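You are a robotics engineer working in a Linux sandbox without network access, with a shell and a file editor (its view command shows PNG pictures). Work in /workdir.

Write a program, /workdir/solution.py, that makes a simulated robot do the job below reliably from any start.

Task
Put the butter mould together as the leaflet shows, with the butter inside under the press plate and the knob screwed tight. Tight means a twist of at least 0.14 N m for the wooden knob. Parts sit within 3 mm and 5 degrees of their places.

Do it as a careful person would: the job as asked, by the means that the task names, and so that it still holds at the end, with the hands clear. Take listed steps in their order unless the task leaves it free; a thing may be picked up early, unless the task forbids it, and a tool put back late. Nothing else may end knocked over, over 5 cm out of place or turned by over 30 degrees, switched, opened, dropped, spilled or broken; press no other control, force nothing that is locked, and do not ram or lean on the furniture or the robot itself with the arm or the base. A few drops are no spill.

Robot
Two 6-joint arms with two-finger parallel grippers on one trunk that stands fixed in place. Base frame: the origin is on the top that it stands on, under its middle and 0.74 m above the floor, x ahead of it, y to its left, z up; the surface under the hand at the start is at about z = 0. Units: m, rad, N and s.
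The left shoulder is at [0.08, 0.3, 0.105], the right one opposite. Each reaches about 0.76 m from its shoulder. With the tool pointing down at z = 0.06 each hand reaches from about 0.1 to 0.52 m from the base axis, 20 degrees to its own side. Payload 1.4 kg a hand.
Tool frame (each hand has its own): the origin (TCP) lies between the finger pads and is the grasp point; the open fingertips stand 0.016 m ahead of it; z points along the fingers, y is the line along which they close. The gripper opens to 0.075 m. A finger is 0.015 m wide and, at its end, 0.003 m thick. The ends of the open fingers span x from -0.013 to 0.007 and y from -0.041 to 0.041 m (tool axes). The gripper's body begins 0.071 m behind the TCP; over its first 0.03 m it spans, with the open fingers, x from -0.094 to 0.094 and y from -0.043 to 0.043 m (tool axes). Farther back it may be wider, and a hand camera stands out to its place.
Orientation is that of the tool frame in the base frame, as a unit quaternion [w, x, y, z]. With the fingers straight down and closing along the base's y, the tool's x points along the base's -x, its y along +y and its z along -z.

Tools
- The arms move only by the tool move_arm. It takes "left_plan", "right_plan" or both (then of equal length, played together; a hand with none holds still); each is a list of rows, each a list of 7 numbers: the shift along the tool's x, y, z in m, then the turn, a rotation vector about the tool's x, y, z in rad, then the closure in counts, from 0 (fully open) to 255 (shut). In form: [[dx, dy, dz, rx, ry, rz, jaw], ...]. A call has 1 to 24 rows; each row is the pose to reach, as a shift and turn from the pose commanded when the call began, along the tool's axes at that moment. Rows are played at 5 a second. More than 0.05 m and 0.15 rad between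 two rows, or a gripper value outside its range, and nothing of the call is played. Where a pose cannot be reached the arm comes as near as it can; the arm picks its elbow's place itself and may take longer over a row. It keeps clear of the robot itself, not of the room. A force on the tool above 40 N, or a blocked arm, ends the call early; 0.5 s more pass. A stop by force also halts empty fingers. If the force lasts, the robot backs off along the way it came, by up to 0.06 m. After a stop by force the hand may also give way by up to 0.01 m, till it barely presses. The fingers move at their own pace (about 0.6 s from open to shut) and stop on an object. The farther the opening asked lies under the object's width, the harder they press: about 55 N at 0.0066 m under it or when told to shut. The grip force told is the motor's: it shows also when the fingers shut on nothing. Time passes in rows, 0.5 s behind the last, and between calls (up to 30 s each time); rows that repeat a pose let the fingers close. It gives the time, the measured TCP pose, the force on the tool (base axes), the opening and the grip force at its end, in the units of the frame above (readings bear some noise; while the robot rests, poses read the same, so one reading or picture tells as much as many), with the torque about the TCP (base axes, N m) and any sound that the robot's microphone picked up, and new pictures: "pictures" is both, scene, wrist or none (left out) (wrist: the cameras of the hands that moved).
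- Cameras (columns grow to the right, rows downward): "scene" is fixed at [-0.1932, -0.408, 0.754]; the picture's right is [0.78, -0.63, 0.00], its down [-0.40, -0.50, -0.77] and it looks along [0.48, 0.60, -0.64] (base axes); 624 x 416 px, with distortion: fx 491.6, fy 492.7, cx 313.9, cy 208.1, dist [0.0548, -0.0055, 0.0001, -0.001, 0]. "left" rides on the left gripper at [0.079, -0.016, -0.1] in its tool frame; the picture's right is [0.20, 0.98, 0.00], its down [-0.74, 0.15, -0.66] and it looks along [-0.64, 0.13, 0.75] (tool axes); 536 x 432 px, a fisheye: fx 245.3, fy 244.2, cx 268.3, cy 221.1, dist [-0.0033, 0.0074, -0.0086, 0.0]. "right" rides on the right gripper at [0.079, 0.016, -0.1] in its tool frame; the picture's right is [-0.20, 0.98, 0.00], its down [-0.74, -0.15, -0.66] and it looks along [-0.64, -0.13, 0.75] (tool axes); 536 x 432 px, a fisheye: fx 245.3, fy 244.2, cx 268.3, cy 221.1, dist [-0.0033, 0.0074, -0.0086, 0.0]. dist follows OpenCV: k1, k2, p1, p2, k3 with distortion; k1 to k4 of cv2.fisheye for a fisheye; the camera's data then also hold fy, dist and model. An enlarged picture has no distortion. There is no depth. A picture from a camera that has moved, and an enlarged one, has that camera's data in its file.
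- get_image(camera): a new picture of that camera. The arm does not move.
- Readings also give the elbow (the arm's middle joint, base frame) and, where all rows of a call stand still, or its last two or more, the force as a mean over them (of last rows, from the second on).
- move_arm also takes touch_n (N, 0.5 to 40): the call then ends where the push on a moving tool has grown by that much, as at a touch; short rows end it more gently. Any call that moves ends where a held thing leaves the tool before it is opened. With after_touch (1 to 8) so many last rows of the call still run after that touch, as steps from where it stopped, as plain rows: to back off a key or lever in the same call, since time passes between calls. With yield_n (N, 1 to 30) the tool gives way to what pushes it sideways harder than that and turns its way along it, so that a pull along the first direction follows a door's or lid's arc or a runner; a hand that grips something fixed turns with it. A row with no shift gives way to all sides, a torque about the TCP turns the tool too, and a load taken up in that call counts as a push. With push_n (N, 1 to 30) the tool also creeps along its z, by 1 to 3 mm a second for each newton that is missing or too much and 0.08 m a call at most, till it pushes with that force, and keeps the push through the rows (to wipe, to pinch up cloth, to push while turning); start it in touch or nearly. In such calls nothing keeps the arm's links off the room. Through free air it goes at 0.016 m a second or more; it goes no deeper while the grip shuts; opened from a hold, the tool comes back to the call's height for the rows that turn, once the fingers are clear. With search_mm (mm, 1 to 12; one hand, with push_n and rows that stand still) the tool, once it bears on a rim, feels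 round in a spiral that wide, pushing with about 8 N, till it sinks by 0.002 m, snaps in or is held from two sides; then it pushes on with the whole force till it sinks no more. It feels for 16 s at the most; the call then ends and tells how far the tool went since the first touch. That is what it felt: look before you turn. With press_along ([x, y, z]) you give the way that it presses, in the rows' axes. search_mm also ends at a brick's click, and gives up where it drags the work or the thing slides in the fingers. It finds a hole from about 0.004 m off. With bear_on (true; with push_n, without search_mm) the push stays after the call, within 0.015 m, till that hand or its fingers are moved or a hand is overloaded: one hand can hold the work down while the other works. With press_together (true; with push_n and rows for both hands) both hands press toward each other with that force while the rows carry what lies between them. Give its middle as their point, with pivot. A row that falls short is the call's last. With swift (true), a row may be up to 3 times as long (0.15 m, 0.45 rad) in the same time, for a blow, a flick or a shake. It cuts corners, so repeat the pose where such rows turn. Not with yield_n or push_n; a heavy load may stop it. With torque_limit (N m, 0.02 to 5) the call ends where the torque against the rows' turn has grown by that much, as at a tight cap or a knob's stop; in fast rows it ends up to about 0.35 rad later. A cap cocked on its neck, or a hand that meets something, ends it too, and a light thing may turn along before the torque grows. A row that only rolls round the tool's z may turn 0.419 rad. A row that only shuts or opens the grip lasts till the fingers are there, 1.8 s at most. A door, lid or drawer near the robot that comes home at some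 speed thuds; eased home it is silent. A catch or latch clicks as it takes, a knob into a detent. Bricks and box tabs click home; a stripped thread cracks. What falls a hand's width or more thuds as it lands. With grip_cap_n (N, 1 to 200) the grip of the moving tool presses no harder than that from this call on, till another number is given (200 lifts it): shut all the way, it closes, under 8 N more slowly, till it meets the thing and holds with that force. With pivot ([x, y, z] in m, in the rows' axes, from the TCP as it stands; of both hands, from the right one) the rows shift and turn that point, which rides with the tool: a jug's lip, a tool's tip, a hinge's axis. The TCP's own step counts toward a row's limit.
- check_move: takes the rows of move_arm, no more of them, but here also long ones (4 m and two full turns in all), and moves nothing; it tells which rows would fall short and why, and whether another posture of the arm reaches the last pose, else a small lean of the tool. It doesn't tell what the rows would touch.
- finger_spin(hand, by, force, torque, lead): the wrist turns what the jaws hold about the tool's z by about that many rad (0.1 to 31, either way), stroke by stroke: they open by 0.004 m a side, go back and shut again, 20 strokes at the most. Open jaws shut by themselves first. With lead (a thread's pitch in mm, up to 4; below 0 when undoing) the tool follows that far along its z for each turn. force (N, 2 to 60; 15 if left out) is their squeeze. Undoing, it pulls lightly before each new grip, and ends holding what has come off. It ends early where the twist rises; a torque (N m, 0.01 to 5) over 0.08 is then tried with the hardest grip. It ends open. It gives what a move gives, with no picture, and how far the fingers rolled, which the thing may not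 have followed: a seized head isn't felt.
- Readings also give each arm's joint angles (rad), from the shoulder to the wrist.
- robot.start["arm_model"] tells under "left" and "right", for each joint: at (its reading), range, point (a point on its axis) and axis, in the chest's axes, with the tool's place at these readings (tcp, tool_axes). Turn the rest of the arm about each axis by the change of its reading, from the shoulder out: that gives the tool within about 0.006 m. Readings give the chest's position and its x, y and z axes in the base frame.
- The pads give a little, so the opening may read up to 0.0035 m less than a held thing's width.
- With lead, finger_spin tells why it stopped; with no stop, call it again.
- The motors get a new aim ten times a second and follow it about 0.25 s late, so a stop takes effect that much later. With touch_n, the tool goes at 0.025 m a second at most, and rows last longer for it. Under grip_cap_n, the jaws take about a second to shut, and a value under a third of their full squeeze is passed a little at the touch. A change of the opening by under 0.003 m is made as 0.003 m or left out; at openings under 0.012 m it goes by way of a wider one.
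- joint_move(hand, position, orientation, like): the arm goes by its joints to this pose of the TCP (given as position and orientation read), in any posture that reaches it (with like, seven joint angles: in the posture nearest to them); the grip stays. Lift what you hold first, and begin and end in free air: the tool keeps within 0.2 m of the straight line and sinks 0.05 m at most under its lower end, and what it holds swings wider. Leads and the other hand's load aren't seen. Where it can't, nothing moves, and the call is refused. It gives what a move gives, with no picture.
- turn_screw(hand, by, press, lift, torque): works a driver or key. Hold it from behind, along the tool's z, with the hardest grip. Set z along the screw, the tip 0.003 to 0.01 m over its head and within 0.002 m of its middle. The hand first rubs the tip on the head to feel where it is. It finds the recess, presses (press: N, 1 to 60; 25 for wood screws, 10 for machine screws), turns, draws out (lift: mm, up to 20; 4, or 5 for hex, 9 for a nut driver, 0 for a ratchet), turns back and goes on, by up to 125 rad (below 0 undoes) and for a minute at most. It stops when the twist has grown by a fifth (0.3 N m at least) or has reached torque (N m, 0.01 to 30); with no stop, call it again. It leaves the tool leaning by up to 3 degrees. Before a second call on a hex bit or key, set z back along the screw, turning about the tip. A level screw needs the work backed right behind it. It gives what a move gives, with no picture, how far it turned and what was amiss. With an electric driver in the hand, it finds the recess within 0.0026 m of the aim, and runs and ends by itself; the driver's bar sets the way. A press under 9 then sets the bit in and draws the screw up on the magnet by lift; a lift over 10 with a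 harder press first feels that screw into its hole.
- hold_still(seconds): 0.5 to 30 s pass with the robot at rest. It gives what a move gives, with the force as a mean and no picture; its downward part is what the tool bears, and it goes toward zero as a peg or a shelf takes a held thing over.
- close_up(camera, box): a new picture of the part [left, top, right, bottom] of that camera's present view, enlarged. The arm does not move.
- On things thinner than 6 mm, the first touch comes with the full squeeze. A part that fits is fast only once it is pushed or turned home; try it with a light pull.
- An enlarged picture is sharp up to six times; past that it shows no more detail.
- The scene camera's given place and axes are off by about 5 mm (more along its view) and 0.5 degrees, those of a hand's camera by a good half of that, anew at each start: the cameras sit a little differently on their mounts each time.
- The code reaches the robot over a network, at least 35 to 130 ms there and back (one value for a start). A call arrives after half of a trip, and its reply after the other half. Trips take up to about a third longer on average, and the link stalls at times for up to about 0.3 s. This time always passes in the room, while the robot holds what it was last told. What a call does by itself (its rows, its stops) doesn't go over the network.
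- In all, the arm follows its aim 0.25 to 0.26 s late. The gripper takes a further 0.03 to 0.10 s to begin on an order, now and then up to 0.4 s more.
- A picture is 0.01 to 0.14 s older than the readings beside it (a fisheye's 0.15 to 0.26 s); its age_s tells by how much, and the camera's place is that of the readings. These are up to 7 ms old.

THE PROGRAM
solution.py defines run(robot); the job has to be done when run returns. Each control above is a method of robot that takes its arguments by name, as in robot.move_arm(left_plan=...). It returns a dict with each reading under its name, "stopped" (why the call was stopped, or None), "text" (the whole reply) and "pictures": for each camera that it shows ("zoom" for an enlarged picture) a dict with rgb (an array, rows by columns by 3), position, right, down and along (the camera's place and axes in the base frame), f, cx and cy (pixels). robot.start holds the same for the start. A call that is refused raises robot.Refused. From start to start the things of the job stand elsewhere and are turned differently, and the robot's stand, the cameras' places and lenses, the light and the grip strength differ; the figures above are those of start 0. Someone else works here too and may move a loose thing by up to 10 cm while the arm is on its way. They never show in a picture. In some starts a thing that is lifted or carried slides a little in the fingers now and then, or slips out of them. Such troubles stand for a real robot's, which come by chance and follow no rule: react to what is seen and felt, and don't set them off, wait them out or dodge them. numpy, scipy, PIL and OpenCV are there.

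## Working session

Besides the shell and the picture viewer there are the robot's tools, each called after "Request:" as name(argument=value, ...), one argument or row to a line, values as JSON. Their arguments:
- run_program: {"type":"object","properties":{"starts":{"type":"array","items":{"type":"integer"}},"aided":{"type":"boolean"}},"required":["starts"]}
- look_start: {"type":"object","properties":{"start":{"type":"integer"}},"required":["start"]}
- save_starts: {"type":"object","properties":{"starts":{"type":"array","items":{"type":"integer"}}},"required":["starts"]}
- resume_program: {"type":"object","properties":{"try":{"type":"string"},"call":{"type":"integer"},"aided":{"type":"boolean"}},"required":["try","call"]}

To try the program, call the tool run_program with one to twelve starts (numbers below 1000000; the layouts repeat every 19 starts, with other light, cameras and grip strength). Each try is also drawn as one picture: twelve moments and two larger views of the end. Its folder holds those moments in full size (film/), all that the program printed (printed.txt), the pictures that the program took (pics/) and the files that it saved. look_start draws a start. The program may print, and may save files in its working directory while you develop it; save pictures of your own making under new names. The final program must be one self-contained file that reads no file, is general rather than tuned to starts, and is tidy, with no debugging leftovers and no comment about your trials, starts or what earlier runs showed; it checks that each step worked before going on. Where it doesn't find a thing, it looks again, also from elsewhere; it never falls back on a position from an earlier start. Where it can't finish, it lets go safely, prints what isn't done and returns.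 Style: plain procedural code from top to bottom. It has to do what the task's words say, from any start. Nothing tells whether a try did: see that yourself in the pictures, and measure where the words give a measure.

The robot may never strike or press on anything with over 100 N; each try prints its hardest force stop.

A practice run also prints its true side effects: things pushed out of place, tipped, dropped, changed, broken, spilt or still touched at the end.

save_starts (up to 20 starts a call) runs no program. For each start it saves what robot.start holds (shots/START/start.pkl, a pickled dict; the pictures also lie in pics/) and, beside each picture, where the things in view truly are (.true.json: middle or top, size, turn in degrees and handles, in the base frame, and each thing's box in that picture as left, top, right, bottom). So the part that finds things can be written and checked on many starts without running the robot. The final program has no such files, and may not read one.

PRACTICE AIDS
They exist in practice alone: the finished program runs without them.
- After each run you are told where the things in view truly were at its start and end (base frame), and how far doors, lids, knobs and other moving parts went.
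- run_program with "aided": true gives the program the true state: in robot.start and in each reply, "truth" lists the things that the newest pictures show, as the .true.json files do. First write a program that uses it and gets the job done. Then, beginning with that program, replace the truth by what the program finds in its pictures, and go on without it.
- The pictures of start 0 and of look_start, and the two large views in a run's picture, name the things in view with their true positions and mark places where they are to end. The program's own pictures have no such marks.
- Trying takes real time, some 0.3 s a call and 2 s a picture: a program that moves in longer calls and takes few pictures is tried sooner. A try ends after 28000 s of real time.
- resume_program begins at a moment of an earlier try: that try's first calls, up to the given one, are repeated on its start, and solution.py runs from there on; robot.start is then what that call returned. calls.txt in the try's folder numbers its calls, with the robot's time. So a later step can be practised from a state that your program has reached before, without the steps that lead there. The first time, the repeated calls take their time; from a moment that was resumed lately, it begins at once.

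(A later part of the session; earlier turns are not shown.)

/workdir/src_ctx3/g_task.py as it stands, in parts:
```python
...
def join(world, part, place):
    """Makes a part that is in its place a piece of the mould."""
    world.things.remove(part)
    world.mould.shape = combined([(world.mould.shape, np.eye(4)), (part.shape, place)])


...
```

```bash
cd /workdir && grep -n check_move runs/112_start154/calls.txt | tr '\n' ';'; echo; ls runs/112_start154/pics | grep png | sed -n '/^24[0-9]/,/^31[0-9]/p' | tr '\n' ' '; echo; cat runs/112_start154/pics/289_zoom.json | head -30; for s in 112_start157:300 112_start154:289 112_start152:354 111_start151:285; do d=${s%:*}; n=${s#*:}; echo $d; grep -v check_move runs/$d/calls.txt | sed -n "$((n-3)),$((n+2))p" | tr '\n' ';'; echo; done
```

```text
65:65 140.5 s check_move;66:66 140.6 s check_move;67:67 140.7 s check_move;68:68 140.9 s check_move;69:69 141.1 s check_move;70:70 141.3 s check_move;71:71 141.4 s check_move;72:72 141.6 s check_move;192:192 349.8 s check_move;193:193 349.9 s check_move;194:194 350.0 s check_move;258:258 445.7 s check_move;259:259 445.9 s check_move;260:260 446.0 s check_move;261:261 446.1 s check_move;
240_right.png 241_zoom.png 242_zoom.png 247_right.png 248_zoom.png 249_zoom.png 252_right.png 253_zoom.png 254_zoom.png 258_right.png 259_zoom.png 261_right.png 262_zoom.png 264_right.png 265_zoom.png 270_right.png 271_zoom.png 272_zoom.png 275_right.png 276_zoom.png 277_zoom.png 279_right.png 280_zoom.png 281_zoom.png 283_right.png 284_zoom.png 285_zoom.png 288_right.png 289_zoom.png 290_zoom.png 298_right.png 299_zoom.png 301_right.png 302_zoom.png 304_right.png 305_zoom.png 310_right.png 
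{"position": [0.167, 0.1042, 0.2622], "right": [0.6526, 0.7531, 0.0823], "down": [0.5802, -0.5667, 0.5849], "along": [0.4872, -0.3339, -0.807], "f": 752.3, "cx": 300.1, "cy": 523.3, "age_s": 0.166}112_start157
318 496.2 s get_image;319 496.3 s close_up;320 498.6 s move_arm;321 498.6 s get_image;322 498.7 s close_up;323 499.9 s move_arm;
112_start154
301 514.0 s close_up;302 515.3 s move_arm;303 517.0 s move_arm;304 518.8 s move_arm;305 524.2 s move_arm;306 527.0 s move_arm;
112_start152
365 654.0 s get_image;366 675.8 s move_arm;367 678.9 s move_arm;368 678.9 s get_image;369 679.0 s close_up;370 683.4 s move_arm;
111_start151
282 525.8 s move_arm;283 525.9 s get_image;284 526.1 s close_up;285 527.6 s move_arm;286 529.3 s move_arm;287 531.2 s move_arm;
```

```bash
cd /workdir && python3 - <<'EOF'
import glob,os
for s in '112_start157:300 112_start154:289 112_start152:354 111_start151:285 111_start147:316 111_start146:306 111_start145:335 111_start142:293 111_start140:310'.split():
    d,n=s.split(':');n=int(n)
    pics=sorted(int(os.path.basename(f)[:3]) for f in glob.glob(f'runs/{d}/pics/*.png'))
    pics=[p for p in pics if p>0]
    calls=[l.split() for l in open(f'runs/{d}/calls.txt')]
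    pc=[c for c in calls if c[3] in('get_image','close_up')]
    c=pc[pics.index(n)]
    k=int(c[0])
    print(d,len(pics),len(pc),c,[' '.join(x) for x in calls[k-4:k+3]])
EOF
cat > /tmp/probe.py <<'EOF'
def run(robot):
    robot.get_image(camera='scene')
EOF
cp /tmp/probe.py solution.py
```

```text
112_start157 185 185 ['266', '432.8', 's', 'close_up'] ['263 430.4 s move_arm', '264 432.6 s move_arm', '265 432.7 s get_image', '266 432.8 s close_up', '267 432.9 s close_up', '268 433.7 s check_move', '269 433.8 s check_move']
112_start154 173 173 ['256', '444.9', 's', 'close_up'] ['253 442.5 s move_arm', '254 444.7 s move_arm', '255 444.8 s get_image', '256 444.9 s close_up', '257 445.0 s close_up', '258 445.7 s check_move', '259 445.9 s check_move']
112_start152 230 230 ['316', '512.2', 's', 'close_up'] ['313 509.9 s move_arm', '314 512.1 s move_arm', '315 512.2 s get_image', '316 512.2 s close_up', '317 512.3 s close_up', '318 516.2 s move_arm', '319 521.7 s move_arm']
111_start151 190 190 ['249', '485.1', 's', 'close_up'] ['246 483.3 s move_arm', '247 484.7 s move_arm', '248 484.9 s get_image', '249 485.1 s close_up', '250 485.2 s close_up', '251 490.5 s move_arm', '252 490.7 s get_image']
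111_start147 185 185 ['281', '457.8', 's', 'close_up'] ['278 455.5 s move_arm', '279 457.7 s move_arm', '280 457.8 s get_image', '281 457.8 s close_up', '282 457.9 s close_up', '283 464.0 s move_arm', '284 469.3 s move_arm']
111_start146 191 191 ['272', '448.4', 's', 'close_up'] ['269 446.1 s move_arm', '270 448.3 s move_arm', '271 448.4 s get_image', '272 448.4 s close_up', '273 448.5 s close_up', '274 454.8 s move_arm', '275 457.6 s move_arm']
111_start145 228 228 ['299', '482.4', 's', 'close_up'] ['296 479.8 s move_arm', '297 482.2 s move_arm', '298 482.3 s get_image', '299 482.4 s close_up', '300 482.4 s close_up', '301 487.1 s move_arm', '302 492.6 s move_arm']
111_start142 175 175 ['258', '451.1', 's', 'close_up'] ['255 448.6 s move_arm', '256 450.8 s move_arm', '257 450.9 s get_image', '258 451.1 s close_up', '259 451.2 s close_up', '260 452.3 s check_move', '261 452.5 s check_move']
111_start140 187 187 ['274', '506.8', 's', 'close_up'] ['271 504.3 s move_arm', '272 506.5 s move_arm', '273 506.6 s get_image', '274 506.8 s close_up', '275 506.9 s close_up', '276 513.3 s move_arm', '277 514.9 s move_arm']
```

Request:
resume_program(
  try="112_start157",
  call=265,
)

```text
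start 157: the program ran to its end; ended at 433 s after 1 calls; force stops 0; side effects: none; picture: runs/113_start157/film.png
truly, at the start (base frame, m): mould base middle [0.277, 0.307, 0.011], turned -157.0 degrees; mould side middle [0.193, 0.583, 0.045], turned 116.0 degrees; mould end middle [0.402, 0.558, 0.04], turned -55.0 degrees; mould clamp middle [0.164, 0.116, 0.02], turned 78.0 degrees; mould side middle [0.247, 0.609, 0.045], turned 116.0 degrees; mould end middle [0.436, 0.509, 0.04], turned -55.0 degrees; mould clamp middle [0.315, 0.109, 0.02], turned 128.0 degrees; butter block middle [0.45, 0.036, 0.029], turned -91.0 degrees; press plate middle [0.139, -0.089, 0.016], turned 15.0 degrees; wooden knob middle [0.324, -0.098, 0.019], turned 43.0 degrees; leaflet middle [0.639, 0.325, 0.133], turned -93.0 degrees; end holder middle [0.419, 0.534, 0.012], turned -55.0 degrees; butter dish middle [0.45, 0.036, 0.005], turned -91.0 degrees; side holder middle [0.22, 0.596, 0.012], turned -64.0 degrees
truly, at the end (base frame, m): mould base middle [0.276, 0.307, 0.011], turned -157.0 degrees; mould side middle [0.263, 0.34, 0.047], turned -157.0 degrees; mould end middle [0.215, 0.282, 0.052], turned -157.0 degrees; mould clamp middle [0.355, 0.34, 0.072], turned 22.0 degrees; mould side middle [0.29, 0.275, 0.047], turned 23.0 degrees; mould end middle [0.337, 0.333, 0.052], turned -157.0 degrees; mould clamp middle [0.197, 0.275, 0.072], turned 23.0 degrees; butter block middle [0.276, 0.307, 0.047], turned 23.0 degrees; press plate middle [0.139, -0.089, 0.016], turned 15.0 degrees; end holder middle [0.419, 0.534, 0.012], turned -55.0 degrees; side holder middle [0.22, 0.596, 0.012], turned -64.0 degrees; butter dish middle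 [0.45, 0.036, 0.005], turned -91.0 degrees; leaflet middle [0.639, 0.325, 0.133], turned -93.0 degrees
```

Request:
resume_program(
  try="112_start154",
  call=255,
)

```text
start 154: the program ran to its end; ended at 445 s after 1 calls; force stops 0; side effects: none; picture: runs/114_start154/film.png
truly, at the start (base frame, m): mould base middle [0.228, 0.051, 0.011], turned -31.0 degrees; mould side middle [0.212, 0.358, 0.045], turned 81.0 degrees; mould end middle [0.47, 0.317, 0.04], turned -92.0 degrees; mould clamp middle [0.202, -0.151, 0.02], turned -173.0 degrees; mould side middle [0.271, 0.348, 0.045], turned 81.0 degrees; mould end middle [0.468, 0.257, 0.04], turned -92.0 degrees; mould clamp middle [0.244, -0.422, 0.02], turned -102.0 degrees; butter block middle [0.393, -0.167, 0.029], turned -95.0 degrees; press plate middle [0.274, -0.301, 0.016], turned -4.0 degrees; wooden knob middle [0.487, -0.272, 0.019], turned 109.0 degrees; end holder middle [0.469, 0.287, 0.012], turned -92.0 degrees; butter dish middle [0.393, -0.167, 0.005], turned -95.0 degrees; side holder middle [0.241, 0.353, 0.012], turned -99.0 degrees; scrubbing brush middle [0.66, 0.523, 0.042], turned -96.0 degrees; leaflet middle [0.616, -0.003, 0.133], turned -93.0 degrees
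truly, at the end (base frame, m): mould base middle [0.228, 0.051, 0.011], turned -31.0 degrees; mould side middle [0.211, 0.021, 0.047], turned -31.0 degrees; mould end middle [0.285, 0.018, 0.052], turned 150.0 degrees; mould clamp middle [0.301, 0.008, 0.072], turned 150.0 degrees; mould side middle [0.246, 0.081, 0.047], turned 150.0 degrees; mould end middle [0.171, 0.085, 0.052], turned 150.0 degrees; mould clamp middle [0.155, 0.095, 0.072], turned -31.0 degrees; butter block middle [0.229, 0.052, 0.047], turned 150.0 degrees; press plate middle [0.274, -0.301, 0.016], turned -4.0 degrees; wooden knob middle [0.487, -0.272, 0.019], turned 109.0 degrees; side holder middle [0.241, 0.353, 0.012], turned -99.0 degrees; butter dish middle [0.393, -0.167, 0.005], turned -95.0 degrees; end holder middle [0.469, 0.287, 0.012], turned -92.0 degrees; leaflet middle [0.616, -0.003, 0.133], turned -93.0 degrees
```

Request:
resume_program(
  try="112_start152",
  call=315,
)

```text
start 152: the program ran to its end; ended at 512 s after 1 calls; force stops 0; side effects: none; picture: runs/115_start152/film.png
truly, at the start (base frame, m): mould base middle [0.387, 0.336, 0.011], turned 26.0 degrees; mould side middle [0.215, 0.617, 0.045], turned 66.0 degrees; mould end middle [0.447, 0.556, 0.04], turned -102.0 degrees; mould clamp middle [0.165, 0.265, 0.02], turned -169.0 degrees; mould side middle [0.269, 0.592, 0.045], turned 66.0 degrees; mould end middle [0.435, 0.497, 0.04], turned -102.0 degrees; mould clamp middle [0.536, -0.099, 0.02], turned -16.0 degrees; butter block middle [0.44, 0.036, 0.029], turned -90.0 degrees; press plate middle [0.373, -0.167, 0.016], turned 59.0 degrees; wooden knob middle [0.139, -0.062, 0.019], turned -21.0 degrees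; leaflet middle [0.644, 0.272, 0.133], turned -88.0 degrees; end holder middle [0.441, 0.526, 0.012], turned -102.0 degrees; butter dish middle [0.44, 0.036, 0.005], turned -90.0 degrees; side holder middle [0.242, 0.605, 0.012], turned -114.0 degrees
truly, at the end (base frame, m): mould base middle [0.387, 0.336, 0.011], turned 26.0 degrees; mould side middle [0.371, 0.367, 0.047], turned -154.0 degrees; mould end middle [0.328, 0.307, 0.052], turned -153.0 degrees; mould clamp middle [0.311, 0.299, 0.072], turned -153.0 degrees; mould side middle [0.403, 0.305, 0.047], turned 26.0 degrees; mould end middle [0.447, 0.365, 0.052], turned -153.0 degrees; mould clamp middle [0.464, 0.374, 0.072], turned 27.0 degrees; butter block middle [0.388, 0.336, 0.047], turned 26.0 degrees; press plate middle [0.373, -0.167, 0.016], turned 59.0 degrees; wooden knob middle [0.139, -0.062, 0.019], turned -21.0 degrees; end holder middle [0.441, 0.526, 0.012], turned -102.0 degrees; leaflet middle [0.644, 0.272, 0.133], turned -88.0 degrees; side holder middle [0.242, 0.605, 0.012], turned -114.0 degrees; butter dish middle [0.44, 0.036, 0.005], turned -90.0 degrees
```

Request:
resume_program(
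  try="111_start151",
  call=248,
)

```text
start 151: the program ran to its end; ended at 485 s after 1 calls; force stops 0; side effects: bm butter is still touched; picture: runs/116_start151/film.png
truly, at the start (base frame, m): mould base middle [0.221, 0.122, 0.011], turned 178.0 degrees; mould side middle [0.222, 0.458, 0.045], turned 83.0 degrees; mould end middle [0.443, 0.473, 0.04], turned -94.0 degrees; mould clamp middle [0.231, -0.015, 0.02], turned -89.0 degrees; mould side middle [0.282, 0.451, 0.045], turned 83.0 degrees; mould end middle [0.44, 0.413, 0.04], turned -94.0 degrees; mould clamp middle [0.515, -0.086, 0.02], turned -176.0 degrees; butter block middle [0.426, -0.033, 0.029], turned -86.0 degrees; press plate middle [0.267, -0.14, 0.016], turned -128.0 degrees; wooden knob middle [0.57, -0.161, 0.019], turned -100.0 degrees; side holder middle [0.252, 0.455, 0.012], turned -97.0 degrees; butter dish middle [0.426, -0.033, 0.005], turned -86.0 degrees; end holder middle [0.441, 0.443, 0.012], turned -94.0 degrees
truly, at the end (base frame, m): mould base middle [0.221, 0.122, 0.011], turned 178.0 degrees; mould side middle [0.222, 0.156, 0.047], turned 178.0 degrees; mould end middle [0.154, 0.124, 0.052], turned 178.0 degrees; mould clamp middle [0.135, 0.124, 0.072], turned 179.0 degrees; mould side middle [0.219, 0.087, 0.047], turned -2.0 degrees; mould clamp middle [0.306, 0.119, 0.072], turned 178.0 degrees; butter block middle [0.216, 0.125, 0.132], turned -1.0 degrees; press plate middle [0.267, -0.14, 0.016], turned -128.0 degrees; wooden knob middle [0.57, -0.161, 0.019], turned -100.0 degrees; butter dish middle [0.426, -0.033, 0.005], turned -86.0 degrees; side holder middle [0.252, 0.455, 0.012], turned -97.0 degrees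; leaflet middle [0.605, 0.201, 0.133], turned -90.0 degrees; end holder middle [0.441, 0.443, 0.012], turned -94.0 degrees
```

```bash
cd /workdir; sed -n 245,325p runs/111_start151/calls.txt | tr '\n' ';'
```

```text
245 477.8 s move_arm;246 483.3 s move_arm;247 484.7 s move_arm;248 484.9 s get_image;249 485.1 s close_up;250 485.2 s close_up;251 490.5 s move_arm;252 490.7 s get_image;253 490.8 s close_up;254 491.0 s close_up;255 495.7 s move_arm;256 495.9 s get_image;257 496.0 s close_up;258 496.2 s close_up;259 501.9 s move_arm;260 502.0 s get_image;261 502.2 s close_up;262 502.3 s close_up;263 504.6 s move_arm;264 504.8 s get_image;265 504.9 s close_up;266 505.1 s close_up;267 507.1 s move_arm;268 507.2 s get_image;269 507.4 s close_up;270 507.5 s close_up;271 509.9 s move_arm;272 512.2 s move_arm;273 512.3 s get_image;274 512.5 s close_up;275 512.6 s close_up;276 518.9 s move_arm;277 519.1 s get_image;278 519.2 s close_up;279 523.1 s move_arm;280 523.5 s get_image;281 523.6 s close_up;282 525.8 s move_arm;283 525.9 s get_image;284 526.1 s close_up;285 527.6 s move_arm;286 529.3 s move_arm;287 531.2 s move_arm;288 536.7 s move_arm;289 537.5 s move_arm;290 537.7 s get_image;291 537.9 s close_up;292 538.0 s close_up;293 542.4 s move_arm;294 542.6 s get_image;295 542.8 s close_up;296 542.9 s close_up;297 549.5 s move_arm;298 554.9 s move_arm;299 557.8 s move_arm;300 558.0 s get_image;301 558.1 s close_up;302 558.3 s close_up;303 560.7 s move_arm;304 563.0 s move_arm;305 563.1 s get_image;306 563.3 s close_up;307 563.5 s close_up;308 567.6 s move_arm;309 573.1 s move_arm;310 575.6 s move_arm;311 575.7 s get_image;312 575.9 s close_up;313 578.4 s move_arm;314 578.6 s get_image;315 578.7 s close_up;316 580.3 s move_arm;317 582.0 s move_arm;318 587.6 s move_arm;319 589.4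 s move_arm;320 589.6 s get_image;321 589.7 s close_up;322 589.9 s close_up;323 594.1 s move_arm;324 594.2 s get_image;325 594.4 s close_up;
```

Request:
resume_program(
  try="111_start151",
  call=273,
)

```text
start 151: the program ran to its end; ended at 513 s after 1 calls; force stops 0; side effects: none; picture: runs/117_start151/film.png
truly, at the start (base frame, m): mould base middle [0.221, 0.122, 0.011], turned 178.0 degrees; mould side middle [0.222, 0.458, 0.045], turned 83.0 degrees; mould end middle [0.443, 0.473, 0.04], turned -94.0 degrees; mould clamp middle [0.231, -0.015, 0.02], turned -89.0 degrees; mould side middle [0.282, 0.451, 0.045], turned 83.0 degrees; mould end middle [0.44, 0.413, 0.04], turned -94.0 degrees; mould clamp middle [0.515, -0.086, 0.02], turned -176.0 degrees; butter block middle [0.426, -0.033, 0.029], turned -86.0 degrees; press plate middle [0.267, -0.14, 0.016], turned -128.0 degrees; wooden knob middle [0.57, -0.161, 0.019], turned -100.0 degrees; side holder middle [0.252, 0.455, 0.012], turned -97.0 degrees; butter dish middle [0.426, -0.033, 0.005], turned -86.0 degrees; end holder middle [0.441, 0.443, 0.012], turned -94.0 degrees
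truly, at the end (base frame, m): mould base middle [0.221, 0.122, 0.011], turned 178.0 degrees; mould side middle [0.222, 0.156, 0.047], turned 178.0 degrees; mould end middle [0.154, 0.124, 0.052], turned 178.0 degrees; mould clamp middle [0.135, 0.124, 0.072], turned 179.0 degrees; mould side middle [0.219, 0.087, 0.047], turned -2.0 degrees; mould end middle [0.287, 0.12, 0.052], turned 178.0 degrees; mould clamp middle [0.306, 0.119, 0.072], turned 178.0 degrees; butter block middle [0.221, 0.121, 0.047], turned -2.0 degrees; press plate middle [0.267, -0.14, 0.016], turned -128.0 degrees; wooden knob middle [0.57, -0.161, 0.019], turned -100.0 degrees; butter dish middle [0.426, -0.033, 0.005], turned -86.0 degrees; side holder middle [0.252, 0.455, 0.012], turned -97.0 degrees; leaflet middle [0.605, 0.201, 0.133], turned -90.0 degrees; end holder middle [0.441, 0.443, 0.012], turned -94.0 degrees
```

```bash
cd /workdir && cp final_v4.py solution.py && cmp solution.py runs/112_start158/solution.py && cmp solution.py runs/111_start140/solution.py && echo "solution.py is the tested file" && python3 -m py_compile solution.py && python3 dev/lint.py solution.py; awk 'length>120' solution.py; grep -n "#dbg\|truth\|open(\|pickle\|import " solution.py; grep -n "print(" solution.py; head -20 solution.py
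```

```text
solution.py is the tested file
dups ['T', 'x']
unused ['run']
long []
8:import itertools
9:from types import SimpleNamespace
11:import cv2
12:import numpy as np
13:from scipy.linalg import eigh
14:from scipy.optimize import least_squares
15:from scipy.spatial import ConvexHull
16:from scipy.spatial.transform import Rotation
1961:        print(f'Trouble: {trouble}.')
2002:    print('Not done: ' + ', '.join(undone) if undone else 'The mould is together and the knob is tight.')
"""Puts the butter mould together: sides, ends, clamps, butter, press plate, knob.

Every part has an edge model that is fitted to the hand cameras' pictures.  A first
look round finds the parts and calibrates both arms.  Each part is then picked up,
lined up with its place by sight, felt home, and checked before the next one.
Poses are 4 x 4 matrices in the base frame, in metres; shapes are given in millimetres.
"""
import itertools
from types import SimpleNamespace

import cv2
import numpy as np
from scipy.linalg import eigh
from scipy.optimize import least_squares
from scipy.spatial import ConvexHull
from scipy.spatial.transform import Rotation

MM = 1e-3
DEG = np.pi / 180
HANDS = ('left', 'right')
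```

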